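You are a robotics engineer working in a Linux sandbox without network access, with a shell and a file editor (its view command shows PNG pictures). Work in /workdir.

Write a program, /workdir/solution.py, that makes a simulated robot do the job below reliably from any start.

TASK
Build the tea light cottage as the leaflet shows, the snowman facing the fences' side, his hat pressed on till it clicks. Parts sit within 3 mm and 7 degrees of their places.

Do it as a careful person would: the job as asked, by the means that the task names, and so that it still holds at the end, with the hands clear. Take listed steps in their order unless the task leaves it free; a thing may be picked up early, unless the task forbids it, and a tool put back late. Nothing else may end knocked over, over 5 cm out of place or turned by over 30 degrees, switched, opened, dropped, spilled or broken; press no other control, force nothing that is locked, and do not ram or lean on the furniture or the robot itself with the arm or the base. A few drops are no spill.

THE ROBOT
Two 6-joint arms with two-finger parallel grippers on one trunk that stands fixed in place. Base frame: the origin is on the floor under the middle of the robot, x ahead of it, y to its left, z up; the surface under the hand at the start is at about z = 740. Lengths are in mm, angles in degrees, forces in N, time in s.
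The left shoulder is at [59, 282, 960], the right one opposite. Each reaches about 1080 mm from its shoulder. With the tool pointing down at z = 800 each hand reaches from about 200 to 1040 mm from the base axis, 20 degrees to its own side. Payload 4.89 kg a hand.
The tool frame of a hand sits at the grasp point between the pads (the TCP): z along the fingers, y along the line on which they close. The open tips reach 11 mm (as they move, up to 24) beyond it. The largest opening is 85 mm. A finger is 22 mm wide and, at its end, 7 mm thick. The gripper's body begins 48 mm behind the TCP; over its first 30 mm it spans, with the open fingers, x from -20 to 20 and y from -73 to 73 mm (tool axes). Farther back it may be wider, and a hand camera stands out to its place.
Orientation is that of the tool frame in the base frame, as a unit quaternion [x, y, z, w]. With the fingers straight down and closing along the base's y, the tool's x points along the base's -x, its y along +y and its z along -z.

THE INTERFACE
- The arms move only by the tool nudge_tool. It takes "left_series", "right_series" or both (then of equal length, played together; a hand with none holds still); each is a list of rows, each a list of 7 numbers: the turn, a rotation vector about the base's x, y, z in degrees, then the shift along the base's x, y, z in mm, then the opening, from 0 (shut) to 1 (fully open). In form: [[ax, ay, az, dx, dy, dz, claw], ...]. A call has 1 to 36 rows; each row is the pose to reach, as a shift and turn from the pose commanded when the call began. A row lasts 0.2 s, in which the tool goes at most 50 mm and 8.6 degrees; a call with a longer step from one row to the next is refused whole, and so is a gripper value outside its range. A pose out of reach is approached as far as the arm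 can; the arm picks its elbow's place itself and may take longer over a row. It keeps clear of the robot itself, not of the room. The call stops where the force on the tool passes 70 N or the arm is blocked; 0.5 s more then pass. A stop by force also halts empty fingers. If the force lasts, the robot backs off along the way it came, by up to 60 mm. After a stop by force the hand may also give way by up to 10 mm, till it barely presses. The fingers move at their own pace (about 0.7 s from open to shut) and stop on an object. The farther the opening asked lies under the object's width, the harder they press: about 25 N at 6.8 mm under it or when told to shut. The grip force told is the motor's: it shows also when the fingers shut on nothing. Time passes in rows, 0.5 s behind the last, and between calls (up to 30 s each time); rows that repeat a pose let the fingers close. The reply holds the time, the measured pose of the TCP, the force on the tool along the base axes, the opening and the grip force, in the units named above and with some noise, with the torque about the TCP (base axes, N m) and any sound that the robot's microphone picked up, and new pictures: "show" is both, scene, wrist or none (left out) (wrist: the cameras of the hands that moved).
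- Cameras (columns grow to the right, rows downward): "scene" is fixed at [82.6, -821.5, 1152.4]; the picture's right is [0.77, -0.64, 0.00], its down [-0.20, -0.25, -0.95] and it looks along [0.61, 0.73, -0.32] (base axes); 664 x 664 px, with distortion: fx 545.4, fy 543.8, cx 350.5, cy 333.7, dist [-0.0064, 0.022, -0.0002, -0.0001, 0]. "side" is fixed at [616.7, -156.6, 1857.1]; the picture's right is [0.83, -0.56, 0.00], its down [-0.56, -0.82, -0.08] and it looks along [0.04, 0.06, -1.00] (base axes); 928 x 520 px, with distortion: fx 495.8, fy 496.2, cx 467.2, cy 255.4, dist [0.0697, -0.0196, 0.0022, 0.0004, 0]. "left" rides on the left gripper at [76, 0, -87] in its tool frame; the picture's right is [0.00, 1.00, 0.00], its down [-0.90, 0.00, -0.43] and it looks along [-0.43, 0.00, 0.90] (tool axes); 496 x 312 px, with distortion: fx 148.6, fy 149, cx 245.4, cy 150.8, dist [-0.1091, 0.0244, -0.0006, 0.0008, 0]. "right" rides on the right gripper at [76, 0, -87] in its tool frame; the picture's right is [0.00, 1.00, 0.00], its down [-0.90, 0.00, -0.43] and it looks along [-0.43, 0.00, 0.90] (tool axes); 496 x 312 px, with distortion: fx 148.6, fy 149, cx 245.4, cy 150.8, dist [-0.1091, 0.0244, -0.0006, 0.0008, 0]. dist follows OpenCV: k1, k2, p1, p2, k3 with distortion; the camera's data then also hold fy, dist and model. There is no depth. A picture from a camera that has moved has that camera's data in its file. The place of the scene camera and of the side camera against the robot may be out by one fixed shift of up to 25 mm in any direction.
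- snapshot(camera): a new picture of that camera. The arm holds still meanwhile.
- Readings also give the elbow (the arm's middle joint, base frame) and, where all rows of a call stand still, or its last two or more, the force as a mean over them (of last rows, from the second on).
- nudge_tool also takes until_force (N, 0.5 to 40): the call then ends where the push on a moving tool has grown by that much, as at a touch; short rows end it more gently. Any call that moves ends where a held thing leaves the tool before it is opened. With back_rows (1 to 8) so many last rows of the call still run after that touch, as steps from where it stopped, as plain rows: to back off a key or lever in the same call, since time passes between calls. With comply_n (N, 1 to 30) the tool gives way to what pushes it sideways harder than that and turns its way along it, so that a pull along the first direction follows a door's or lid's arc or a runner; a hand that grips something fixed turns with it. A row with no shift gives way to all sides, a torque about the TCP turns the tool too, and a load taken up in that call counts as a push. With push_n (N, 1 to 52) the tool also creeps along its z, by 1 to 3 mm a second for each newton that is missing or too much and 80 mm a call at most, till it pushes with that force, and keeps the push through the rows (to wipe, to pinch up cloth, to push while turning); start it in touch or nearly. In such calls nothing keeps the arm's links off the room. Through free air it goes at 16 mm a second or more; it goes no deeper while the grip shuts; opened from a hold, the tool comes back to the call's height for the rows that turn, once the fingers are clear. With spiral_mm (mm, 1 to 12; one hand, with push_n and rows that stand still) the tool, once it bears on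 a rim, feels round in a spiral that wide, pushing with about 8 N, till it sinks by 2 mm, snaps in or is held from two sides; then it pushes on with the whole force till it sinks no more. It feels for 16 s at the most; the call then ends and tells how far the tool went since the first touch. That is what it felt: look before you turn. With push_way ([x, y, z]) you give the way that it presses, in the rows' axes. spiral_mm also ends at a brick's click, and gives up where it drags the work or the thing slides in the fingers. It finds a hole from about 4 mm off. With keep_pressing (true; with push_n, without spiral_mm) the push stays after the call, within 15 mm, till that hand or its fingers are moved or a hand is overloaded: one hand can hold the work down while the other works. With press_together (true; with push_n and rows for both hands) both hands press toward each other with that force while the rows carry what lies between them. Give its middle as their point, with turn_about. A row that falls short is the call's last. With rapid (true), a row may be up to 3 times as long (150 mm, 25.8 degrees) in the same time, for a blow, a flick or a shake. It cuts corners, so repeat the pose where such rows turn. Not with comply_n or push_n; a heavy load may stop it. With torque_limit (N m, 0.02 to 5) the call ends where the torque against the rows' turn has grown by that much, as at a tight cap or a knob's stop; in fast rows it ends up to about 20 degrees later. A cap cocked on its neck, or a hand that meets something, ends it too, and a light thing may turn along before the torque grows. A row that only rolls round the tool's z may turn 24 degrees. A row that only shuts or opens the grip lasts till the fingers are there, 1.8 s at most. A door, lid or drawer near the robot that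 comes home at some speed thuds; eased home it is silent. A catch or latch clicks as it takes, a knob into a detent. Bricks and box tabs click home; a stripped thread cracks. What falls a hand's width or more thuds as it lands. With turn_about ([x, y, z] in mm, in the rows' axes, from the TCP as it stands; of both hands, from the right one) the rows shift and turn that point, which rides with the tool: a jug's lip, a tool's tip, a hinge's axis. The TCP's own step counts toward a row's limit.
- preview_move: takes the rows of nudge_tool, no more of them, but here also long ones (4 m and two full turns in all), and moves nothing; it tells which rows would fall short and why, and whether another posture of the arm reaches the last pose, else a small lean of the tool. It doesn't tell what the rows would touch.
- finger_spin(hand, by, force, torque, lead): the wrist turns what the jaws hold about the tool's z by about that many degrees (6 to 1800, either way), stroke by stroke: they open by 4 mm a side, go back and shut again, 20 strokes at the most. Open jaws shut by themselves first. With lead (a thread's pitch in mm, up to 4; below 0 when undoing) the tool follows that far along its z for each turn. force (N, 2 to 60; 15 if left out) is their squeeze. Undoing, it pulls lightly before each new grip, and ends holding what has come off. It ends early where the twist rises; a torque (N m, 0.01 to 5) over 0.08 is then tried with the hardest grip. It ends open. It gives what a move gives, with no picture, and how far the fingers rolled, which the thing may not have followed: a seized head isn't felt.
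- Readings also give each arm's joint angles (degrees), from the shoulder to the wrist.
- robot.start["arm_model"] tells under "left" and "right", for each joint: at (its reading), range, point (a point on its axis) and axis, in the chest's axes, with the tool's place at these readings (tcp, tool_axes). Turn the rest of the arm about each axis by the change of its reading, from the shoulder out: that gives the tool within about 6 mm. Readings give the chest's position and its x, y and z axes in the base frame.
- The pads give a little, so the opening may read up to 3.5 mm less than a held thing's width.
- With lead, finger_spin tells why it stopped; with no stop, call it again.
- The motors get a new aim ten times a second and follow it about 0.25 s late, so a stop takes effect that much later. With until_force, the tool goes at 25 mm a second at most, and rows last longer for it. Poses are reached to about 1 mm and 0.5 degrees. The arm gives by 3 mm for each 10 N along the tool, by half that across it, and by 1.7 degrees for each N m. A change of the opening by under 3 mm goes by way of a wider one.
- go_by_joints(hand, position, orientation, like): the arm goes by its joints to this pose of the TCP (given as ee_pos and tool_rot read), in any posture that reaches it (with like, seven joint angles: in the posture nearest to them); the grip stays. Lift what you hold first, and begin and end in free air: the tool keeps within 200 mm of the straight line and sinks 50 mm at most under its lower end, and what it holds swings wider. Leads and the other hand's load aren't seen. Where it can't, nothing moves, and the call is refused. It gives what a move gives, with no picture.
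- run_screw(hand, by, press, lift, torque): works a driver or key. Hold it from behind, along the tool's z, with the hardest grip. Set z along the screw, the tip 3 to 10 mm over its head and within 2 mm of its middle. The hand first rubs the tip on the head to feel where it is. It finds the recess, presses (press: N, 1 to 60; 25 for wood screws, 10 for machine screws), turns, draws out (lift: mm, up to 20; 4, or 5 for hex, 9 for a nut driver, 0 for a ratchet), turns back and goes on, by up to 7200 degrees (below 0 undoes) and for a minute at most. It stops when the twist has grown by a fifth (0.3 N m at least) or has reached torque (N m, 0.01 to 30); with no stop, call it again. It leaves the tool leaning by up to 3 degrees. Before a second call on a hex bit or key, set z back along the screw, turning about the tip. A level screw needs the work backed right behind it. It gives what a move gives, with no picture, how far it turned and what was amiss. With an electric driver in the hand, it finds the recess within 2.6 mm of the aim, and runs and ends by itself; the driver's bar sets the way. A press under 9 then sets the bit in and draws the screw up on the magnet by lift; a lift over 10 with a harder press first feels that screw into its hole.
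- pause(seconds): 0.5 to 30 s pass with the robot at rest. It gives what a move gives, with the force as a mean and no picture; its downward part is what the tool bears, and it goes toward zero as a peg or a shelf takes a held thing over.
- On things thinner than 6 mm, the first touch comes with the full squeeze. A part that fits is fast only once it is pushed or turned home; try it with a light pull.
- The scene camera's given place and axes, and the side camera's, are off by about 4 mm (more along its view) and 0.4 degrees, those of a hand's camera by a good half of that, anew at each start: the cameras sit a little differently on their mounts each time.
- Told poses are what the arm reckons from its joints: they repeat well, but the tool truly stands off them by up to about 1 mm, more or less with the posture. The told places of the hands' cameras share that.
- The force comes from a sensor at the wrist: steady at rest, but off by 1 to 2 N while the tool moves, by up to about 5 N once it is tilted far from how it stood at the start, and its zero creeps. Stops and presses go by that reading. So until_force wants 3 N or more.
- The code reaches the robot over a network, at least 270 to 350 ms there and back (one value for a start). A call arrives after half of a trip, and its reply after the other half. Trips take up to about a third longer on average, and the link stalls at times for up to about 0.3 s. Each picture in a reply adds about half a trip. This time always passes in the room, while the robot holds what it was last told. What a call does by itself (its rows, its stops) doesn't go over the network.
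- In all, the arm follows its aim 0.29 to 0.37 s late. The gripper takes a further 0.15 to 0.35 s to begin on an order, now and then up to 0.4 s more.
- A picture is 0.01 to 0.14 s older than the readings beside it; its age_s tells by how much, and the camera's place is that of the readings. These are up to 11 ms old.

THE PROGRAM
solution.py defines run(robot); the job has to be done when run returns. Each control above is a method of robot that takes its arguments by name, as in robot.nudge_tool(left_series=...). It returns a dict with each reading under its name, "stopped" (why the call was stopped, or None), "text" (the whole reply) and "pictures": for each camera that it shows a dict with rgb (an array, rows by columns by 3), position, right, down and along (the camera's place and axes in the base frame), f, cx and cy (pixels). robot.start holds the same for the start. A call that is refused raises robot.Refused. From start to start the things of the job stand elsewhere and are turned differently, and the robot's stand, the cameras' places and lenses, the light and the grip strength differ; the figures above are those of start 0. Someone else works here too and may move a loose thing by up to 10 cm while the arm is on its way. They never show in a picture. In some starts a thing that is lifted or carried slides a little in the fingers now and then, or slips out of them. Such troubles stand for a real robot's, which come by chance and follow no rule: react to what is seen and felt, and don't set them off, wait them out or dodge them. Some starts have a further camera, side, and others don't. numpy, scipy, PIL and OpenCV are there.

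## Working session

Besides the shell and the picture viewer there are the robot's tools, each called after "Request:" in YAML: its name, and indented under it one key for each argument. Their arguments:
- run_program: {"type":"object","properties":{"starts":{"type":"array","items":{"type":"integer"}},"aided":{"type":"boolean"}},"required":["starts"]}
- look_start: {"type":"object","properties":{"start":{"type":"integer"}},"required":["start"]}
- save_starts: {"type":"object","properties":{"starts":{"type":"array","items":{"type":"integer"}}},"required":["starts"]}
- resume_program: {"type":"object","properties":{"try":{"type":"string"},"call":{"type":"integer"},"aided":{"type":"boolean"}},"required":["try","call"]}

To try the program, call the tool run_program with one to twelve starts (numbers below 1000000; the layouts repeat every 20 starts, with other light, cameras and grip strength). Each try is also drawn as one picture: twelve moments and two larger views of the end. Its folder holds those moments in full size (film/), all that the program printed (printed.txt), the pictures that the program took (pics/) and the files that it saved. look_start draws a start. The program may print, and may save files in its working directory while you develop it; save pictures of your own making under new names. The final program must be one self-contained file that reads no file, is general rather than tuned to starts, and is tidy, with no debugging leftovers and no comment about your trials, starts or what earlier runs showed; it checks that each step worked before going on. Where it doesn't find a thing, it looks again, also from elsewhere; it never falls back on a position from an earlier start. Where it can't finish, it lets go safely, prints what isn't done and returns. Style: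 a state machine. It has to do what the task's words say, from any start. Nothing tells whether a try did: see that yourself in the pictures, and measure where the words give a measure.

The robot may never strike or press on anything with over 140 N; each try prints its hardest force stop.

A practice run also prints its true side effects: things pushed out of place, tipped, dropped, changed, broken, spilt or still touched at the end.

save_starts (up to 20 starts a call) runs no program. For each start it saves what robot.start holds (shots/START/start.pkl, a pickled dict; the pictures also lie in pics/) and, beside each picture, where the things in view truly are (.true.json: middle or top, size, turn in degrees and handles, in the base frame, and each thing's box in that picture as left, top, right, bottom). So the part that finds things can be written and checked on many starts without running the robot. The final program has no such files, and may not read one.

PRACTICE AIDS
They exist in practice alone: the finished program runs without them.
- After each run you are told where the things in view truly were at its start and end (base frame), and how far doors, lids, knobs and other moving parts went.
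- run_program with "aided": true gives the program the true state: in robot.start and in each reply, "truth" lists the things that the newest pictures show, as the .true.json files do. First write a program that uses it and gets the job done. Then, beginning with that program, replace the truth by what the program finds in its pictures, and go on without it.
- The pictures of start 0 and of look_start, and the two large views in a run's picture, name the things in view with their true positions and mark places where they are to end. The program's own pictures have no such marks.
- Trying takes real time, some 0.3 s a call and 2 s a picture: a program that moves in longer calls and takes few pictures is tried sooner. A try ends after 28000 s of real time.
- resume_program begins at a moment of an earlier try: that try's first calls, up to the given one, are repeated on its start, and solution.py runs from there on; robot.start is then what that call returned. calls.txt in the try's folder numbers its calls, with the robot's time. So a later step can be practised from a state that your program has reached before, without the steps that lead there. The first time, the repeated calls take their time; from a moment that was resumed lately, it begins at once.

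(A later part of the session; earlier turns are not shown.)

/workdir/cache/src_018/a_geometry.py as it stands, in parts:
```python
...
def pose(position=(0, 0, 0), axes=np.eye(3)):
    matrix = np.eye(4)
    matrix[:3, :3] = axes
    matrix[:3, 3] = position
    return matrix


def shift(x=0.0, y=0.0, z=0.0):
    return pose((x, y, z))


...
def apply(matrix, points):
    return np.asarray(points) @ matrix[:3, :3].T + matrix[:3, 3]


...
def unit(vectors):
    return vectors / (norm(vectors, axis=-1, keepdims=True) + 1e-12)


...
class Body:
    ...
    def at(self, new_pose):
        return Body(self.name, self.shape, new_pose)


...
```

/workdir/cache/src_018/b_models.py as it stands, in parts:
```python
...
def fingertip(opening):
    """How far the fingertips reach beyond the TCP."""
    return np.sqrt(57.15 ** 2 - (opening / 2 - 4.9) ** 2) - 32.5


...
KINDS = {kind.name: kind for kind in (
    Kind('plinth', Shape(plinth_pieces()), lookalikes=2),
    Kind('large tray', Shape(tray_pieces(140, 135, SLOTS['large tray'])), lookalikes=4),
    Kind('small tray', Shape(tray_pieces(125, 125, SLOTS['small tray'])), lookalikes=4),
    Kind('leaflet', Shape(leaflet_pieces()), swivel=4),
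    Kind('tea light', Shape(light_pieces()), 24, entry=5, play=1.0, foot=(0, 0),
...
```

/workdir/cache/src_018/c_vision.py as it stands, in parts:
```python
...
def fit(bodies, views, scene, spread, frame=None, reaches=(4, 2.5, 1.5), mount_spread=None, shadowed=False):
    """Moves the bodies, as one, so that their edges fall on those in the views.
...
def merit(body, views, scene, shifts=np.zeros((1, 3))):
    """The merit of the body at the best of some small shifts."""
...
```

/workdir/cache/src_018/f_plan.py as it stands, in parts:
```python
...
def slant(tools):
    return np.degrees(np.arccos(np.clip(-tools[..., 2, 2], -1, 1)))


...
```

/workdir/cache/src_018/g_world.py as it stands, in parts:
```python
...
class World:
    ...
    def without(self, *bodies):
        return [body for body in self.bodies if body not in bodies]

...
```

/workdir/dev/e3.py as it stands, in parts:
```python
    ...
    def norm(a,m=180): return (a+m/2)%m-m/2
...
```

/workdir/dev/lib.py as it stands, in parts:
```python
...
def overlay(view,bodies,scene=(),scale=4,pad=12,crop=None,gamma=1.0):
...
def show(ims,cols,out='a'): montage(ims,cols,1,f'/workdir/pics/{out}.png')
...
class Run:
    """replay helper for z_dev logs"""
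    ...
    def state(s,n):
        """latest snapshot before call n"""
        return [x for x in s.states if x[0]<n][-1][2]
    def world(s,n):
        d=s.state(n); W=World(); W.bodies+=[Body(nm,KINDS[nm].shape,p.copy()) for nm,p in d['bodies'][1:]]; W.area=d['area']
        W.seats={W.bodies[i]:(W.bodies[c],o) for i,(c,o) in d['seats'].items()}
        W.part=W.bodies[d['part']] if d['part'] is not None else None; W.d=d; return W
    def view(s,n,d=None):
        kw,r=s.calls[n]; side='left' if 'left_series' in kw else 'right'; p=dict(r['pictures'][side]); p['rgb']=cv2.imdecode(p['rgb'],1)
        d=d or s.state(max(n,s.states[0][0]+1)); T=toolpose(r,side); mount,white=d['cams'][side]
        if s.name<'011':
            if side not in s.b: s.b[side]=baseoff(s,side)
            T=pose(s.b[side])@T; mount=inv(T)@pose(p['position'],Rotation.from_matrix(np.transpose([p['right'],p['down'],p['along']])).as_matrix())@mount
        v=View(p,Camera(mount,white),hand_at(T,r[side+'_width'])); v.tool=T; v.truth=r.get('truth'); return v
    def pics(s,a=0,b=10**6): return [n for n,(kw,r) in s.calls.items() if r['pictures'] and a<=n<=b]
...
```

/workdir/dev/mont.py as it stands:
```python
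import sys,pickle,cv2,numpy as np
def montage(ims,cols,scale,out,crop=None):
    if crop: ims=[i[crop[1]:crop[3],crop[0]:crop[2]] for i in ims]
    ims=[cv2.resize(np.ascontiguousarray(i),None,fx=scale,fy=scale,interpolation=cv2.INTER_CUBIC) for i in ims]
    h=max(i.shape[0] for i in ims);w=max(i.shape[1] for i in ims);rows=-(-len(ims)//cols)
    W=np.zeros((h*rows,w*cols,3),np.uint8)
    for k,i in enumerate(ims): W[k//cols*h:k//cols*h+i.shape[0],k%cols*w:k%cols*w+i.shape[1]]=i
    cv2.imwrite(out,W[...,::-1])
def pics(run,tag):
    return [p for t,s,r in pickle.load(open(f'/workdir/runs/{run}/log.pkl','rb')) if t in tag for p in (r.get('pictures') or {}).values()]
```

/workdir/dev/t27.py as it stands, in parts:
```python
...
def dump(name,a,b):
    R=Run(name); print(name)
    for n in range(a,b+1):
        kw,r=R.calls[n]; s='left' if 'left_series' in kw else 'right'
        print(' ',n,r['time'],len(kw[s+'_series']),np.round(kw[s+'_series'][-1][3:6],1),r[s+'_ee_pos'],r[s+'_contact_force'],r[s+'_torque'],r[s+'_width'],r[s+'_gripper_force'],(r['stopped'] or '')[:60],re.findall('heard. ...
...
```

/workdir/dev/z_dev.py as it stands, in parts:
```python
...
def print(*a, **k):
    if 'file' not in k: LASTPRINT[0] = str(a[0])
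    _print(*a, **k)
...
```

```bash
cd /workdir; cat src/c_vision.py; cat dev/lib.py
```

```text
# ---------------------------------------------------------------------------------- pictures

GAMMA = 2.2
NEAR = 130.0  # nearer edges count for less, as the models' own errors show in them


@functools.lru_cache(maxsize=None)
def pixel_rays(lens, width, height):
    """The unit ray of each pixel in the camera's axes."""
    fx, fy, cx, cy, *distortion = lens
    pixels = np.mgrid[:height, :width][::-1].reshape(2, -1, 1).transpose(1, 2, 0).astype(float)
    flat = cv2.undistortPointsIter(pixels, np.array([[fx, 0, cx], [0, fy, cy], [0, 0, 1]]),
                                   np.array(distortion), None, None, (3, 40, 1e-6))
    return unit(np.dstack([flat.reshape(height, width, 2), np.ones((height, width))])).astype('f4')


def sample(image, pixels, method=cv2.INTER_LINEAR):
    """The image's values at pixel positions of any array shape."""
    flat = pixels.reshape(-1, 2).astype('f4')
    padded = np.resize(flat, (len(flat) // 1024 + 1, 1024, 2))
    values = cv2.remap(image, padded, None, method, borderMode=cv2.BORDER_REPLICATE)
    return values.reshape(-1, *image.shape[2:])[:len(flat)].reshape(pixels.shape[:-1] + image.shape[2:])


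@dataclass(eq=False)
class Camera:
    """What is learnt about a hand camera: its pose in the tool frame, and its colour cast."""
    mount: np.ndarray
    white: np.ndarray = field(default_factory=lambda: np.full(3, 170.0))


class View:
    """One picture, with the hand that carries its camera and stands in it."""

    def __init__(self, picture, camera, hand):
        self.camera, self.hand = camera, hand
        self.lens = (picture['f'], picture.get('fy', picture['f']), picture['cx'], picture['cy'],
                     *picture.get('dist', np.zeros(5)))
        self.rgb = np.asarray(picture['rgb'])
        self.size = np.array(self.rgb.shape[1::-1])

    @property
    def pose(self):
        return self.hand.pose @ self.camera.mount

    @property
    def eye(self):
        return self.pose[:3, 3]

    def image(self):
        return cv2.GaussianBlur((self.rgb / self.camera.white).astype('f4'), (0, 0), 0.6)

    def light(self):
        """The picture in linear light, where blur leaves an edge in its place."""
        return cv2.GaussianBlur((self.rgb / self.camera.white).astype('f4') ** GAMMA, (0, 0), 0.6)

    def project(self, points):
        return self.project_local(*np.moveaxis(apply(inv(self.pose), points), -1, 0))

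    def project_local(self, x, y, z):
        fx, fy, cx, cy, k1, k2, p1, p2, k3 = map(float, self.lens)
        depth = np.maximum(z, 1e-2)
        x, y = np.clip(x / depth, -3, 3), np.clip(y / depth, -3, 3)
        r2 = x * x + y * y
        gain = 1 + r2 * (k1 + r2 * (k2 + r2 * k3)) + 2 * (p1 * y + p2 * x)
        return np.stack([fx * (x * gain + p2 * r2) + cx, fy * (y * gain + p1 * r2) + cy], -1)

    def rays(self, pixels):
        return unit(sample(pixel_rays(self.lens, *self.size), pixels) @ self.pose[:3, :3].T)

    def exposed(self, colours):
        return np.minimum(colours, 255 / self.camera.white)

    def holds(self, pixels, margin=0):
        return ((pixels >= margin) & (pixels <= self.size - 1 - margin)).all(-1)


class Outline:
    """Points on the edges of some bodies that a view should show, with the colour step at each."""

    def __init__(self, bodies, view, scene, shadowed=False):
        self.view = view
        eye, segments = view.eye, []
        for body in bodies:
            shape = body.shape
            facing = (shape.normals @ apply(inv(body.pose), eye) + shape.offsets > 0)[shape.edge_faces]
            shown = facing.any(1) & (shape.creased | ~facing.all(1))
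            segments.append(apply(body.pose, shape.edges[shown]))
        starts, ends = np.vstack(segments).transpose(1, 0, 2)
        lengths = norm(view.project(ends) - view.project(starts), axis=1).clip(1e-3, 400)
        counts = np.ceil(lengths ** 0.8 / 1.5).astype(int)
        edge = np.repeat(np.arange(len(counts)), counts)
        along = (np.arange(len(edge)) - (counts.cumsum() - counts)[edge] + 0.5) / counts[edge]
        ways = (ends - starts)[edge]
        points = starts[edge] + along[:, None] * ways
        pixels = view.project(points)
        across = unit(view.project(points + 0.1 * unit(ways)) - pixels)[:, ::-1] * (1, -1)
        inside = view.holds(pixels, 4)
        points, pixels, across, edge = points[inside], pixels[inside], across[inside], edge[inside]
        probes = [unit(points - eye), view.rays(pixels - 0.6 * across), view.rays(pixels + 0.6 * across)]
        nearness, owner, classes, colour = (
            np.split(values, 3) for values in trace([view.hand, *bodies, *scene], eye, np.vstack(probes)))
        self.step = view.exposed(colour[2]) - view.exposed(colour[1])
        jump = np.abs(nearness[2] - nearness[1]) > 0.06 * np.maximum(nearness[1], nearness[2])
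        ranges = norm(points - eye, axis=1)
        keep = (nearness[0] * (ranges - 0.6) < 1) & (owner[1] != 0) & (owner[2] != 0)
        keep &= (norm(self.step, axis=1) > 0.05) | jump
        if shadowed:
            self.step = ALBEDO[classes[2]] - ALBEDO[classes[1]]
        self.points, self.across, self.step = points[keep], across[keep], self.step[keep]
        share = np.minimum(lengths / counts / 1.5, 1)[edge[keep]]
        crowd = np.zeros(view.size[::-1], 'f4')  # edges that pile up in the picture count as one
        np.add.at(crowd, tuple(pixels[keep].round().astype(int).T[::-1]), share)
        crowding = np.maximum(4.5 * sample(cv2.blur(crowd, (3, 3)), pixels[keep]), 1)
        self.share = share / crowding * np.minimum(ranges[keep] / NEAR, 1) ** 4

    def responses(self, pixels, offsets):
        """How strongly the picture steps in the expected way, at offsets across each edge."""
        spots = np.r_[offsets[:2] - 1, offsets] + 0.5
        profile = sample(self.view.light, pixels[:, None] + spots[:, None] * self.across[:, None],
                         cv2.INTER_CUBIC)
        level = np.maximum(profile.mean(1, keepdims=True), 0.03)
        slope = (profile[:, 2:] - profile[:, :-2]) / (GAMMA * level ** (1 - 1 / GAMMA))
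        size = norm(self.step, axis=1, keepdims=True)
        trust = size ** 2 / (size ** 2 + 0.25 ** 2)
        return trust * (slope * unit(self.step)[:, None]).sum(2) + (1 - trust) * norm(slope, axis=2)

    def match(self, pixels, reach):
        """The offset of the likeliest edge within reach of each pixel, and its strength."""
        offsets = np.arange(-np.ceil(reach) - 0.5, np.ceil(reach) + 0.6, 0.5)
        response = self.responses(pixels, offsets)
        left, middle, right = response[:, :-2], response[:, 1:-1], response[:, 2:]
        peaks = np.where((middle > left) & (middle >= right), np.maximum(middle, 0), 0)
        best = (np.sqrt(peaks) * np.exp(-(offsets[1:-1] / reach) ** 2)).argmax(1)
        left, middle, right, strength = (values[np.arange(len(best)), best]
                                         for values in (left, middle, right, peaks))
        fraction = 0.25 * (right - left) / np.maximum(2 * middle - left - right, 1e-6)
        return offsets[1:-1][best] + fraction.clip(-0.25, 0.25), strength

    def jacobian(self, points, frame):
        """How far each edge moves across itself, per mm and degree of a motion in the frame."""
        base = self.view.project(points)
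        gradient = np.stack([((self.view.project(points + 0.01 * axis) - base) * self.across).sum(1)
                             for axis in frame[:3, :3].T], 1) / 0.01
        return np.hstack([gradient, np.radians(np.cross(apply(inv(frame), points), gradient))])


def fit(bodies, views, scene, spread, frame=None, reaches=(4, 2.5, 1.5), mount_spread=None, shadowed=False):
    """Moves the bodies, as one, so that their edges fall on those in the views.

    spread is the prior's deviation for three shifts and three turns in the frame. With
    mount_spread the error of the camera's mount is fitted too. Returns which part of the
    edges that tell about these motions was found in place.
    """
    frame = pose(bodies[0].middle) if frame is None else frame
    scene = [body for body in scene if body not in bodies]
    prior = 1 / np.maximum(np.r_[spread, mount_spread or np.zeros(6)], 1e-4) ** 2
    state, camera = np.zeros(12), views[0].camera
    first_poses, first_mount = [body.pose for body in bodies], camera.mount
    motion = np.eye(4)
    for reach in reaches:
        outlines = [Outline(bodies, view, scene, shadowed) for view in views]
        outlines = [(outline, apply(inv(motion), outline.points)) for outline in outlines]
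        for _ in range(3):
            rows, misses, weights, strengths, expected = [np.zeros((0, 12))], [[]], [[]], [[]], [[]]
            for outline, first_points in outlines:
                points = apply(motion, first_points)
                miss, strength = outline.match(outline.view.project(points), reach)
                rows.append(np.hstack([outline.jacobian(points, frame),
                                       -outline.jacobian(points, outline.view.pose)]))
                misses.append(miss)
                weights.append(outline.share * strength ** 2 / (strength ** 2 + 0.06 ** 2) / 0.6 ** 2)
                strengths.append(strength)
                expected.append(outline.share * norm(outline.step, axis=1).clip(0.2, 0.4) ** 2)
            rows, misses, weights, expected = map(np.concatenate, (rows, misses, weights, expected))
            change = np.zeros(12)
            for scale in (0.6, 0.4, 0.3, 0.3):
                robust = weights / (1 + ((misses - rows @ change) / (scale * reach)) ** 2)
                information = rows.T * robust @ rows + np.diag(prior)
                change = np.linalg.solve(information, rows.T * robust @ misses - prior * state)
            state += change
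            motion = frame @ twist(state[:6]) @ inv(frame)
            for body, first_pose in zip(bodies, first_poses):
                body.pose = motion @ first_pose
            if mount_spread:
                camera.mount = first_mount @ twist(state[6:])
    met = (np.abs(misses - rows @ change) < 0.8) & (np.concatenate(strengths) > 0.025)
    expected *= np.sqrt(rows ** 2 @ (1 / prior))
    return expected @ met / (expected.sum() + 1e-6)


def traits(image):
    """Brightness contrast and hue, in which shadows count for little."""
    red, green, blue = np.moveaxis(np.log(image + 0.2), 2, 0)
    brightness = (red + green + blue) / 3
    return np.dstack([brightness - 0.8 * cv2.GaussianBlur(brightness, (0, 0), 3.5),
                      1.2 * (red - green), 1.2 * (green - blue)])


@dataclass
class Merit:
    """How much better the views are explained with a body than without it."""
    gain: float  # the fall of the squared error
    share: float  # which part of the error around the body that is
    body: Body


def imprint(body, view, scene, margin):
    """In a window round the body: what it adds, what the scene leaves unexplained, its pixels."""
    pixels = view.project(body.corners)
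    low = np.maximum(pixels.min(0) - margin, 0).astype(int)
    high = np.minimum(pixels.max(0) + margin + 1, view.size).astype(int)
    if (high - low).min() < margin + 4:
        return None
    fine = 2 if np.prod(high - low) < 9000 else 1
    columns, rows = ((np.arange(a * fine, b * fine) + 0.5) / fine - 0.5 for a, b in zip(low, high))
    rays = view.rays(np.dstack(np.meshgrid(columns, rows)).reshape(-1, 2))
    near, owner, _, behind = trace([view.hand, *scene], view.eye, rays)
    own_near, _, _, own = trace([body], view.eye, rays)
    covered = own_near > near

    def shrunk(values):
        image = values.reshape(len(rows), len(columns), -1).astype('f4')
        return cv2.resize(image, tuple(high - low), interpolation=cv2.INTER_AREA)

    def seen(colours):
        blurred = cv2.GaussianBlur(shrunk(colours ** GAMMA), (0, 0), 0.9) ** (1 / GAMMA)
        return traits(view.exposed(blurred)).astype('f4')

    around = np.ones((5, 5))
    clear = (cv2.dilate(shrunk((owner == 0) & ~covered), around) == 0)[..., None]
    counted = (cv2.dilate(shrunk(covered), around) > 0)[..., None] & clear
    without = seen(behind)
    return ((seen(np.where(covered[:, None], own, behind)) - without) * counted,
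            (traits(view.image[low[1]:high[1], low[0]:high[0]]) - without) * clear, counted.astype('f4'))


def merit(body, views, scene, shifts=np.zeros((1, 3))):
    """The merit of the body at the best of some small shifts."""
    scene = [other for other in scene if other is not body]
    product, unexplained, energy = np.zeros(len(shifts)), np.zeros(len(shifts)), 0.0
    for view in views:
        moves = (view.project(body.middle + shifts) - view.project(body.middle)).clip(-40, 40)
        pad = int(np.ceil(np.abs(moves).max()))
        layers = imprint(body, view, scene, 8 + pad)
        if layers:
            added, rest, counted = layers
            rest = np.pad(rest, ((pad, pad), (pad, pad), (0, 0)))
            product += sample(cv2.matchTemplate(rest, added, cv2.TM_CCORR), moves + pad)
            unexplained += sample(cv2.matchTemplate((rest ** 2).sum(2), counted, cv2.TM_CCORR), moves + pad)
            energy += (added ** 2).sum()
    gain = 2 * product - energy
    share = gain / (unexplained + 8)
    k = (share - 0.002 * norm(shifts, axis=1)).argmax()
    return Merit(gain[k], share[k], body.at(pose(shifts[k]) @ body.pose))


def grid(reach, step, first=X, second=Y):
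    """Shifts that cover a square."""
    steps = np.arange(-reach, reach + step / 2, step)
    return np.array([a * first + b * second for a in steps for b in steps])
import glob,pickle,sys,time,re
import numpy as np
np.set_printoptions(precision=2,suppress=True,linewidth=170)
for f in sorted(glob.glob('/workdir/src/*.py')): exec(compile(open(f).read(),f,'exec'))
from mont import montage
def loadlog(run): return pickle.load(open(f'/workdir/runs/{run}/log.pkl','rb'))
def toolpose(rep,side): return pose(rep[side+'_ee_pos'],Rotation.from_quat(rep[side+'_tool_rot']).as_matrix())
def logviews(L,tags,cams=None):
    cams=cams or {s:Camera() for s in ('left','right','scene')}; V=[]; last={}
    for t,s,r in L:
        last.update(r); last['pictures']=r.get('pictures'); r=last
        if t in tags:
            for n,p in (r.get('pictures') or {}).items():
                if n in cams:
                    v=View(p,cams[n],Body('hand',hand_shape(int(round(min(r[s+'_width'],85)))),toolpose(r,s))); v.side=n; v.tag=t; V.append(v)
    return V
def overlay(view,bodies,scene=(),scale=4,pad=12,crop=None,gamma=1.0):
    O=Outline(bodies,view,[b for b in scene if b not in bodies]); px=view.project(O.points)
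    if crop is None:
        if not len(px): return np.zeros((10,10,3),'uint8')
        lo=np.maximum(px.min(0)-pad,0).astype(int); hi=np.minimum(px.max(0)+pad,view.size).astype(int)
    else: lo,hi=np.array(crop[:2]),np.array(crop[2:])
    im=view.rgb[lo[1]:hi[1],lo[0]:hi[0]]
    if scale>20: scale=scale/max(im.shape[:2])
    im=cv2.resize(np.ascontiguousarray(((im/255.)**gamma*255).astype('uint8')),None,fx=scale,fy=scale,interpolation=cv2.INTER_CUBIC)
    for p in px: cv2.circle(im,tuple(((p-lo+.5)*scale*16-8).round().astype(int)),14,(0,255,255),-1,cv2.LINE_AA,4)
    return im
def show(ims,cols,out='a'): montage(ims,cols,1,f'/workdir/pics/{out}.png')
SH={'plinth':plinth_pieces(),'post':post_pieces(),'side wall':wall_pieces(),'door':gable_pieces(1),'window':gable_pieces(0),'fence':fence_pieces(),'fir':fir_pieces(),'roof':roof_pieces(),'chimney':chimney_pieces(),'light':light_pieces(),'snowman':snowman_pieces(),'hat':hat_pieces(),'leaflet':leaflet_pieces(),'table':[(box(1500,1500,(-30,0)),'table')]}
SH={k:Shape(v) for k,v in SH.items()}
def truthbodies(T):
    out=[]
    for t in T:
        k=[n for n in list(SH)[:10] if n in t['name']]
        if not k: continue
        k=k[0]; S=SH[k]; P=shift(*t['centre'])@turn(Z,t['yaw'])@pose(-S.middle)
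        if k=='plinth': P[2,3]=740+PLINTH
        out.append(Body(k,S,P)); out[-1].t=t
    return out
def calibrated(s):
    L=loadlog(f'007_start{s}'); B=truthbodies(L[0][2]['truth']); V=logviews(L,['calib','survey'])
    for side in ('left','right'):
        W=[v for v in V if v.side==side]
        W[0].camera.white=table_white([v for v in W if v.tag=='survey'])
        fit(B[:1],W,[],(10,10,0,0,0,5),mount_spread=(3,3,8,.5,.5,.5),reaches=(6,4,2.5,1.5,1.5))
    return B,V
def ortho(V,P):
    ims=[]
    for v in V:
        px=v.project(P); ok=v.holds(px,3)&(px[...,1]<175)&(abs(px[...,0]-245)<200)
        im=sample(v.image,px); im[~ok]=np.nan; ims.append(im)
    import warnings; warnings.simplefilter('ignore')
    return np.nan_to_num(np.nanmedian(ims,0))

TAB=Body('table',TABLE,shift(600,0,740))

def drawn(view,bodies,scene,scale=1.25): return overlay(view,bodies,scene,scale=scale,crop=(0,0,496,250))
def errs(found,T):
    out=[]
    for t in T:
        c=[b for b in found if b.name.split()[-1] in t['name'] and (b.name in t['name'] or 'gable' not in b.name)]
        if not c: out.append(t['name'][-8:]+' MISSING'); continue
        b=min(c,key=lambda b:norm(b.middle-t['centre'])); d=b.middle-t['centre']; per=360/KINDS[b.name].symmetry
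        a=(heading(b.pose)-t['yaw']+per/2)%per-per/2 if per>20 else 0
        if norm(d)>4 or abs(a)>4 or abs(lean(b.pose)-t['tilt'])>4: out.append(f"{b.name} {d.round(1)} yaw{a:.0f} lean{lean(b.pose):.0f}/{t['tilt']}")
    return out
def cached(s,tags=('survey',)):
    bodies,cams=pickle.load(open(f'/workdir/cache/big{s}.pkl','rb')); L=loadlog(f'007_start{s}')
    return [TAB]+[Body(n,KINDS[n].shape,p) for n,p in bodies],logviews(L,tags,{k:Camera(*c) for k,c in cams.items()}),L[0][2]['truth']
class Run:
    """replay helper for z_dev logs"""
    def __init__(s,name):
        s.name=name; s.b={}; s.L=loadlog(name); s.calls={n:(kw,r) for t,n,kw,r in s.L if t=='call'}; s.states=[(n,k,d) for t,n,k,d in s.L if t=='state']; s.start=s.L[0][3]
    def state(s,n):
        """latest snapshot before call n"""
        return [x for x in s.states if x[0]<n][-1][2]
    def world(s,n):
        d=s.state(n); W=World(); W.bodies+=[Body(nm,KINDS[nm].shape,p.copy()) for nm,p in d['bodies'][1:]]; W.area=d['area']
        W.seats={W.bodies[i]:(W.bodies[c],o) for i,(c,o) in d['seats'].items()}
        W.part=W.bodies[d['part']] if d['part'] is not None else None; W.d=d; return W
    def view(s,n,d=None):
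        kw,r=s.calls[n]; side='left' if 'left_series' in kw else 'right'; p=dict(r['pictures'][side]); p['rgb']=cv2.imdecode(p['rgb'],1)
        d=d or s.state(max(n,s.states[0][0]+1)); T=toolpose(r,side); mount,white=d['cams'][side]
        if s.name<'011':
            if side not in s.b: s.b[side]=baseoff(s,side)
            T=pose(s.b[side])@T; mount=inv(T)@pose(p['position'],Rotation.from_matrix(np.transpose([p['right'],p['down'],p['along']])).as_matrix())@mount
        v=View(p,Camera(mount,white),hand_at(T,r[side+'_width'])); v.tool=T; v.truth=r.get('truth'); return v
    def pics(s,a=0,b=10**6): return [n for n,(kw,r) in s.calls.items() if r['pictures'] and a<=n<=b]
def sceneview(R,n,cam):
    kw,r=R.calls[n]; side='left' if 'left_series' in kw else 'right'; p=dict(r['pictures']['scene']); p['rgb']=cv2.imdecode(p['rgb'],1)
    v=View(p,cam,hand_at(toolpose(r,side),r[side+'_width'])); v.tool=toolpose(r,side); v.truth=r.get('truth'); return v
def scenecam(R,verbose=False):
    cam=Camera(); W=R.world(22); n0=[n for n in R.pics() if 'scene' in R.calls[n][1]['pictures']]; v=sceneview(R,n0[0],cam); v.n=n0[0]
    pts=np.array([(x,y,740) for x in range(320,900,10) for y in range(-500,400,10)],float); px=v.project(pts); c=sample(v.rgb,px[v.holds(px)]).astype(float)
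    cam.white=np.median(c[(np.ptp(c,axis=1)<0.22*c.max(1))&(c.mean(1)>.7*np.percentile(c.mean(1),80))],0)
    G=[b for b in W.bodies if b.name in ('plinth',*TRAYS) or b in W.seats]
    sh=Shape([(apply(b.pose,c),*col) for b in G for c,*col in b.shape.source])
    t=time.time(); m=merit(Body('all',sh,pose()),[v],W.without(*G),grid(36,1.5,v.pose[:3,0],v.pose[:3,1]))
    cam.mount=pose(-v.pose[:3,:3].T@m.body.pose[:3,3]); q=fit(G,[v],W.bodies,np.zeros(6),reaches=(4,2.5,1.5,1.5),mount_spread=(8,8,15,.5,.5,.5))
    if verbose: print(m.share,m.body.pose[:3,3],cam.mount[:3,3],rotation_vector(cam.mount),q,time.time()-t)
    return cam
def baseoff(R,sd):
    b=[]
    for n in R.pics():
        kw,r=R.calls[n]; side='left' if 'left_series' in kw else 'right'
        if side==sd: T=toolpose(r,side); b.append(np.array(r['pictures'][side]['position'])-T[:3,3]-T[:3,:3]@(75.7,0,-87))
    return np.median(b,0) if R.name<'011' else np.zeros(3)
def loadviews(R,kinds=('carry',)):
    """(n, world with the part at its pose as gripped, own view, truth entry) for each look with a load"""
    grip=None; B={sd:baseoff(R,sd) for sd in ('left','right')}
    for n,k,d in R.states:
        if k=='pick':
            b=B[d['side']]; T=toolpose(R.calls[n][1],d['side']); grip=d['grip']@pose((T[:3,:3].T@b)*(1,0,1))
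        if k in kinds and R.calls[n][1]['pictures']:
            W=R.world(n+1); v=R.view(n); p=W.part; p.pose=v.tool@inv(grip); W.grip=grip; W.b=b
            c=[t for t in v.truth if p.name.split()[-1] in t['name'] and (p.name in t['name'] or 'gable' not in p.name)]
            yield n,W,v,(min(c,key=lambda t:norm(p.middle-t['centre'])) if c else None)
class FakeRobot:
    Refused=RuntimeError
    def __init__(s,R,n):
        fake=dict(right=(1,0,0),down=(0,1,0),along=(0,0,1),position=(0,0,0))
        s.start=dict(R.start); s.start.update({k:v for k,v in R.calls[n][1].items() if k!='pictures'}); s.start['pictures']=dict(left=fake,right=fake)
def builder(R,n):
    B=Builder(FakeRobot(R,n)); W=B.world=R.world(n+1); W.area=W.area if W.area.shape==(2,2) else np.array([[280.,-650],[985,570]]); W.enclose()
    for a in B.arms: a.camera.mount,a.camera.white=W.d['cams'][a.side]
    return B
```

```bash
cd /workdir/dev; export OMP_NUM_THREADS=1 OPENBLAS_NUM_THREADS=1; cat > t76.py <<'E'
from lib import *
Q=Run('018_start27'); ims=[]
fg=Q.state(218)['first_grip']
for n in Q.pics(217,232):
    W=Q.world(218); v=Q.view(n); p=W.part
    t=[t for t in v.truth if 'side wall' in t['name']]; t=min(t,key=lambda t:norm(v.tool[:3,3]-t['centre']))
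    p.pose=v.tool@inv(fg); print(n,v.tool[:3,3],p.middle-t['centre'],t['tilt'], Q.calls[n][1]['left_width'])
    q=p.at(shift(z=-17)@p.pose)
    ims+=[overlay(v,[p],W.bodies,4,crop=(200,110,300,250)),overlay(v,[q],W.without(p),4,crop=(200,110,300,250))]
show(ims[:8],4)
E
python3 t76.py
```

```text
218 [645.9  -3.  953.9] [ 0.71 -0.7  17.08] 1 6.1
219 [629.9  -7.4 941. ] [-0.36 -1.05 16.18] 1 6.1
222 [629.5  -8.4 942.1] [ 0.24 -1.05 16.28] 1 6.1
223 [629.5  -8.4 942. ] [ 0.24 -1.05 16.18] 1 6.1
226 [629.2  -8.  940.1] [ 2.06 -0.63 16.28] 4 6.1
227 [629.3  -7.9 933.7] [ 2.04 -0.55 15.88] 5 6.1
230 [629.1  -8.  937.5] [ 4.96  0.37 15.68] 9 6.1
231 [629.2  -8.2 921.8] [ 4.99  0.22 14.98] 9 6.4
```

View /workdir/pics/a.png

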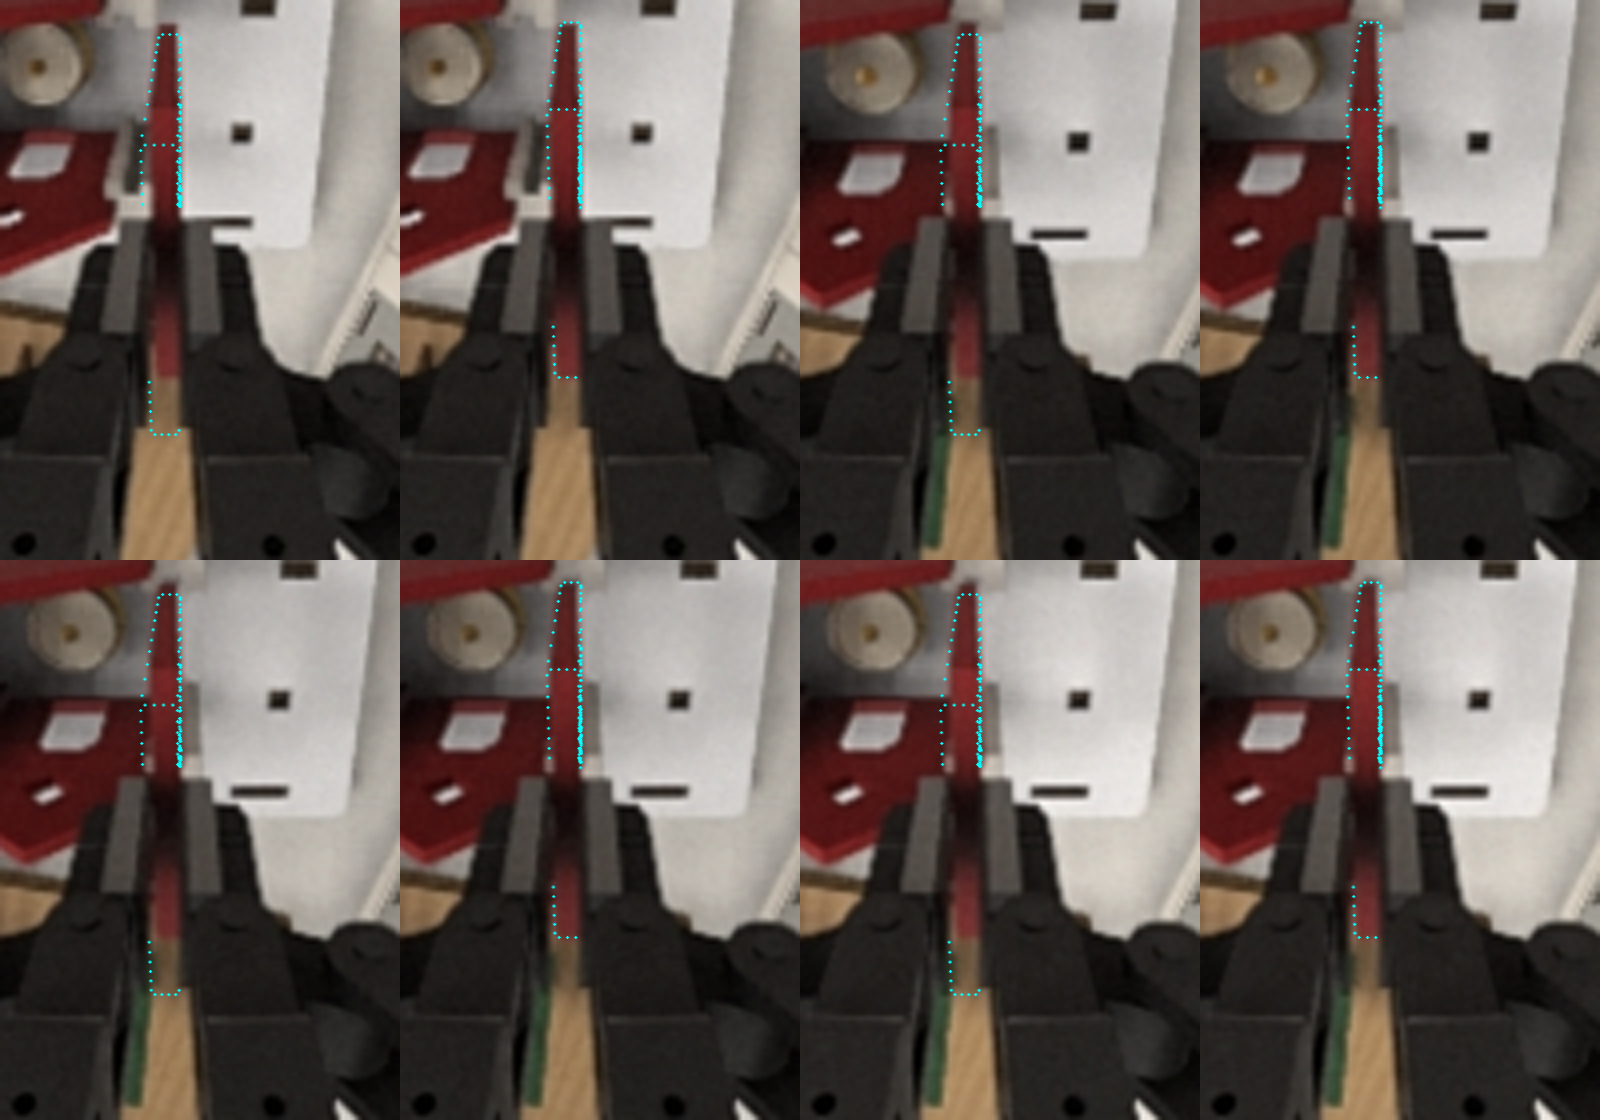

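```bash
cd /workdir/dev; export OMP_NUM_THREADS=1 OPENBLAS_NUM_THREADS=1; cat > t77.py <<'E'
from lib import *
out=[]
for name in sys.argv[2:]:
    Q=Run(name); seen=0
    for i,(n,k,d) in enumerate(Q.states):
        if k=='pick': seen=0; fg=d['first_grip']
        if k in ('carry','align') and Q.calls[n][1]['pictures'] and seen<2:
            seen+=1
            W=Q.world(n+1); v=Q.view(n); p=W.part; p.pose=v.tool@inv(fg); rest=W.without(p)
            c=[t for t in v.truth if p.name.split()[-1] in t['name'] and (p.name in t['name'] or 'gable' not in p.name)]
            t=min(c,key=lambda t:norm(p.middle-t['centre'])) if c else None
            across=v.tool[:3,1]; pads=apply(v.tool,(fingertip(Q.calls[n][1][d['side']+'_width'])-10)*Z); sag=unit(across[2]*across-Z)
            frame=pose(pads,np.c_[np.cross(across,sag),across,sag])
            s=float((t['centre']-p.middle)@sag) if t else None
            if s is not None and abs(s)>25: continue
            base=pose(sag*(s if s is not None and s>2.5 else 0))@p.pose; rows=[]
            for j in range(-6,8):
                tr=p.at(pose(3*j*sag)@base)
                f=fit([tr],[v],rest,(0.2,0.15,2,0.1,0.2,KINDS[p.name].doubt),frame,(2.5,1.5,1.2),shadowed=True)
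                m=merit(tr,[v],rest); rows.append((3*j,(tr.pose-base)[:3,3]@sag,f,m.share,m.gain))
            out.append((name,n,p.name,k,s,slant(v.tool),np.array(rows)))
pickle.dump(out,open(f'/workdir/cache/load{sys.argv[1]}.pkl','wb'))
E
(time python3 t77.py A 018_start22 018_start23 018_start25 018_start26 018_start27 018_start28 016_start19 014_start10) 2>&1 | tail -4 &
(time python3 t77.py B 017_start20 017_start21 017_start24 017_start29 017_start30 016_start33 016_start3 014_start15) 2>&1 | tail -4; wait
```

```text
real	3m53.808s
user	3m40.968s
sys	0m0.346s

real	4m10.816s
user	4m1.414s
sys	0m0.362s
```

```bash
cd /workdir/dev; cat > t78.py <<'E'
import pickle,numpy as np
from collections import defaultdict
D=pickle.load(open('../cache/loadA.pkl','rb'))+pickle.load(open('../cache/loadB.pkl','rb'))
print(len(D))
def evaluate(rule,label):
    bad=defaultdict(lambda:[0,0,0,0]); 
    for name,n,part,k,s,sl,R in D:
        if s is None and part not in('snowman','hat'): continue
        for S in (0,6,9,12,18):
            r=R[(R[:,0]>=-S)&(R[:,0]<=21-S)]; moved=np.abs(r[:,1]+S)
            e=r[np.argmax(rule(r[:,2],np.clip(r[:,3],-1,1),moved)),1]
            bad[part][0 if S==0 else 2]+=abs(e)>3; bad[part][1 if S==0 else 3]+=1
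    print(label,' '.join(f"{p[:6]}:{b[0]}/{b[1]},{100*b[2]/b[3]:.0f}%" for p,b in bad.items()), '| tot',sum(b[0] for b in bad.values()),f"{100*sum(b[2] for b in bad.values())/sum(b[3] for b in bad.values()):.1f}%")
evaluate(lambda f,m,d:f-0.03*(d>2)-0.007*d,'now  ')
evaluate(lambda f,m,d:f-0.03*(d>2)-0.003*d,'f .003')
evaluate(lambda f,m,d:m-0.03*(d>2),'m    ')
for w in (0.5,1,2):
    for a,b in ((0.03,0.007),(0.03,0.003),(0.06,0.003),(0.06,0.0)):
        evaluate(lambda f,m,d:f+w*m-a*(d>2)-b*d,f'w{w} {a} {b}')
E
python3 t78.py
```

```text
557
now   tea li:0/32,0% post:2/136,2% window:0/32,2% door g:6/31,18% side w:0/64,5% snowma:4/42,10% hat:2/36,11% roof:0/30,0% chimne:0/32,0% fir:0/60,1% fence:0/62,0% | tot 14 3.9%
f .003 tea li:0/32,0% post:2/136,2% window:1/32,2% door g:6/31,20% side w:0/64,4% snowma:4/42,10% hat:2/36,11% roof:0/30,0% chimne:0/32,0% fir:0/60,0% fence:0/62,0% | tot 15 3.6%
m     tea li:4/32,20% post:9/136,35% window:20/32,63% door g:21/31,68% side w:5/64,30% snowma:4/42,10% hat:2/36,11% roof:0/30,0% chimne:0/32,0% fir:0/60,8% fence:0/62,2% | tot 65 22.9%
w0.5 0.03 0.007 tea li:0/32,0% post:2/136,3% window:1/32,2% door g:6/31,19% side w:0/64,3% snowma:4/42,10% hat:2/36,11% roof:0/30,0% chimne:0/32,0% fir:0/60,0% fence:0/62,0% | tot 15 3.6%
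w0.5 0.03 0.003 tea li:0/32,0% post:2/136,2% window:2/32,5% door g:6/31,17% side w:0/64,2% snowma:4/42,10% hat:2/36,11% roof:0/30,0% chimne:0/32,0% fir:0/60,0% fence:0/62,0% | tot 16 3.3%
w0.5 0.06 0.003 tea li:0/32,0% post:2/136,2% window:1/32,5% door g:6/31,17% side w:0/64,2% snowma:4/42,10% hat:2/36,11% roof:0/30,0% chimne:0/32,0% fir:0/60,0% fence:0/62,0% | tot 15 3.4%
w0.5 0.06 0.0 tea li:0/32,0% post:2/136,2% window:1/32,5% door g:6/31,24% side w:0/64,2% snowma:4/42,10% hat:2/36,11% roof:0/30,0% chimne:0/32,0% fir:0/60,0% fence:0/62,0% | tot 15 3.7%
w1 0.03 0.007 tea li:0/32,0% post:2/136,2% window:2/32,5% door g:6/31,17% side w:0/64,2% snowma:4/42,10% hat:2/36,11% roof:0/30,0% chimne:0/32,0% fir:0/60,0% fence:0/62,0% | tot 16 3.5%
w1 0.03 0.003 tea li:0/32,0% post:2/136,2% window:2/32,5% door g:6/31,16% side w:0/64,2% snowma:4/42,10% hat:2/36,11% roof:0/30,0% chimne:0/32,0% fir:0/60,0% fence:0/62,0% | tot 16 3.4%
w1 0.06 0.003 tea li:0/32,0% post:2/136,2% window:2/32,5% door g:6/31,16% side w:0/64,2% snowma:4/42,10% hat:2/36,11% roof:0/30,0% chimne:0/32,0% fir:0/60,0% fence:0/62,0% | tot 16 3.4%
w1 0.06 0.0 tea li:0/32,0% post:2/136,2% window:2/32,7% door g:6/31,26% side w:0/64,1% snowma:4/42,10% hat:2/36,11% roof:0/30,0% chimne:0/32,0% fir:0/60,0% fence:0/62,0% | tot 16 3.8%
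w2 0.03 0.007 tea li:0/32,0% post:2/136,3% window:2/32,7% door g:6/31,16% side w:0/64,0% snowma:4/42,10% hat:2/36,11% roof:0/30,0% chimne:0/32,0% fir:0/60,0% fence:0/62,0% | tot 16 3.5%
w2 0.03 0.003 tea li:0/32,0% post:2/136,3% window:3/32,7% door g:7/31,21% side w:0/64,0% snowma:4/42,10% hat:2/36,11% roof:0/30,0% chimne:0/32,0% fir:0/60,0% fence:0/62,0% | tot 18 3.6%
w2 0.06 0.003 tea li:0/32,0% post:2/136,3% window:2/32,7% door g:6/31,21% side w:0/64,0% snowma:4/42,10% hat:2/36,11% roof:0/30,0% chimne:0/32,0% fir:0/60,0% fence:0/62,0% | tot 16 3.7%
w2 0.06 0.0 tea li:0/32,0% post:2/136,3% window:3/32,14% door g:6/31,28% side w:0/64,0% snowma:4/42,10% hat:2/36,11% roof:0/30,0% chimne:0/32,0% fir:0/60,0% fence:0/62,0% | tot 17 4.5%
```

```bash
cd /workdir/dev; export OMP_NUM_THREADS=1 OPENBLAS_NUM_THREADS=1; cat > t79.py <<'E'
from lib import *
D=pickle.load(open('../cache/loadA.pkl','rb'))+pickle.load(open('../cache/loadB.pkl','rb')); ims=[]
for name,n,part,k,s,sl,R in D:
    if s is None: continue
    r=R[R[:,0]>=0]; d=np.abs(r[:,1]); e=r[np.argmax(r[:,2]-0.03*(d>2)-0.007*d),1]
    if abs(e)>3:
        print(name,n,part,k,round(s,1),round(sl),'e',e.round(1),'\n  ',R[4:,1].round(0),'\n  ',R[4:,2],'\n  ',R[4:,3])
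        Q=Run(name); W=Q.world(n+1); v=Q.view(n); p=W.part; fg=[d for m,k,d in Q.states if k=='pick' and m<n][-1]['first_grip']; p.pose=v.tool@inv(fg)
        ims.append(overlay(v,[p],W.bodies,3,crop=(185,90,315,260)))
show(ims[:8],4)
E
python3 t79.py
```

```text
018_start22 123 post carry 2.2 46 e 3.7 
   [-4. -3.  4.  4.  5.  6.  7. 12. 17. 20.] 
   [0.32 0.32 0.73 0.73 0.73 0.51 0.51 0.36 0.46 0.17] 
   [0.24 0.24 0.41 0.41 0.39 0.38 0.39 0.29 0.18 0.13]
018_start22 124 post align 1.5 46 e 3.7 
   [-6.  3.  4.  4.  5.  6.  7. 10. 17. 21.] 
   [0.44 0.69 0.7  0.7  0.69 0.52 0.46 0.35 0.29 0.26] 
   [0.31 0.48 0.48 0.47 0.47 0.46 0.47 0.44 0.3  0.25]
018_start27 187 door gable align -0.3 1 e 6.2 
   [-2. -2. -1.  5.  6.  7. 10. 14. 17. 20.] 
   [0.89 0.79 0.82 0.67 0.94 0.94 0.63 0.6  0.58 0.52] 
   [0.84 0.84 0.84 0.87 0.88 0.88 0.88 0.88 0.88 0.87]
014_start10 124 door gable carry 0.7 0 e 9.2 
   [-4. -2. -2. -0.  8.  9.  9. 10. 17. 20.] 
   [0.74 0.73 0.73 0.59 0.82 0.91 0.92 0.88 0.63 0.59] 
   [0.7  0.73 0.74 0.76 0.78 0.78 0.78 0.78 0.8  0.81]
014_start10 125 door gable align -0.1 0 e 8.2 
   [-6. -5. -0.  2.  8.  9.  9. 10. 17. 20.] 
   [0.73 0.72 0.76 0.8  0.92 0.91 0.88 0.82 0.5  0.49] 
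   [0.71 0.72 0.76 0.76 0.77 0.77 0.78 0.79 0.8  0.82]
017_start20 135 door gable carry -0.3 0 e -3.3 
   [-4. -3. -3.  5.  5.  6. 12. 16. 17. 21.] 
   [0.97 0.97 0.97 0.83 0.81 0.78 0.38 0.43 0.44 0.46] 
   [0.81 0.81 0.81 0.82 0.82 0.82 0.85 0.85 0.83 0.81]
017_start30 130 door gable align -0.4 0 e 4.6 
   [-7. -2. -1.  5.  5.  5. 12. 14. 16. 20.] 
   [0.54 0.63 0.65 0.91 0.89 0.9  0.41 0.44 0.42 0.36] 
   [0.74 0.77 0.77 0.82 0.82 0.82 0.84 0.84 0.83 0.83]
016_start33 132 door gable carry -0.1 0 e 7.5 
   [-7. -1. -0.  1.  7.  7.  7. 14. 17. 20.] 
   [0.66 0.7  0.7  0.7  0.92 0.92 0.94 0.56 0.56 0.49] 
   [0.66 0.71 0.72 0.73 0.79 0.79 0.79 0.81 0.83 0.81]
```

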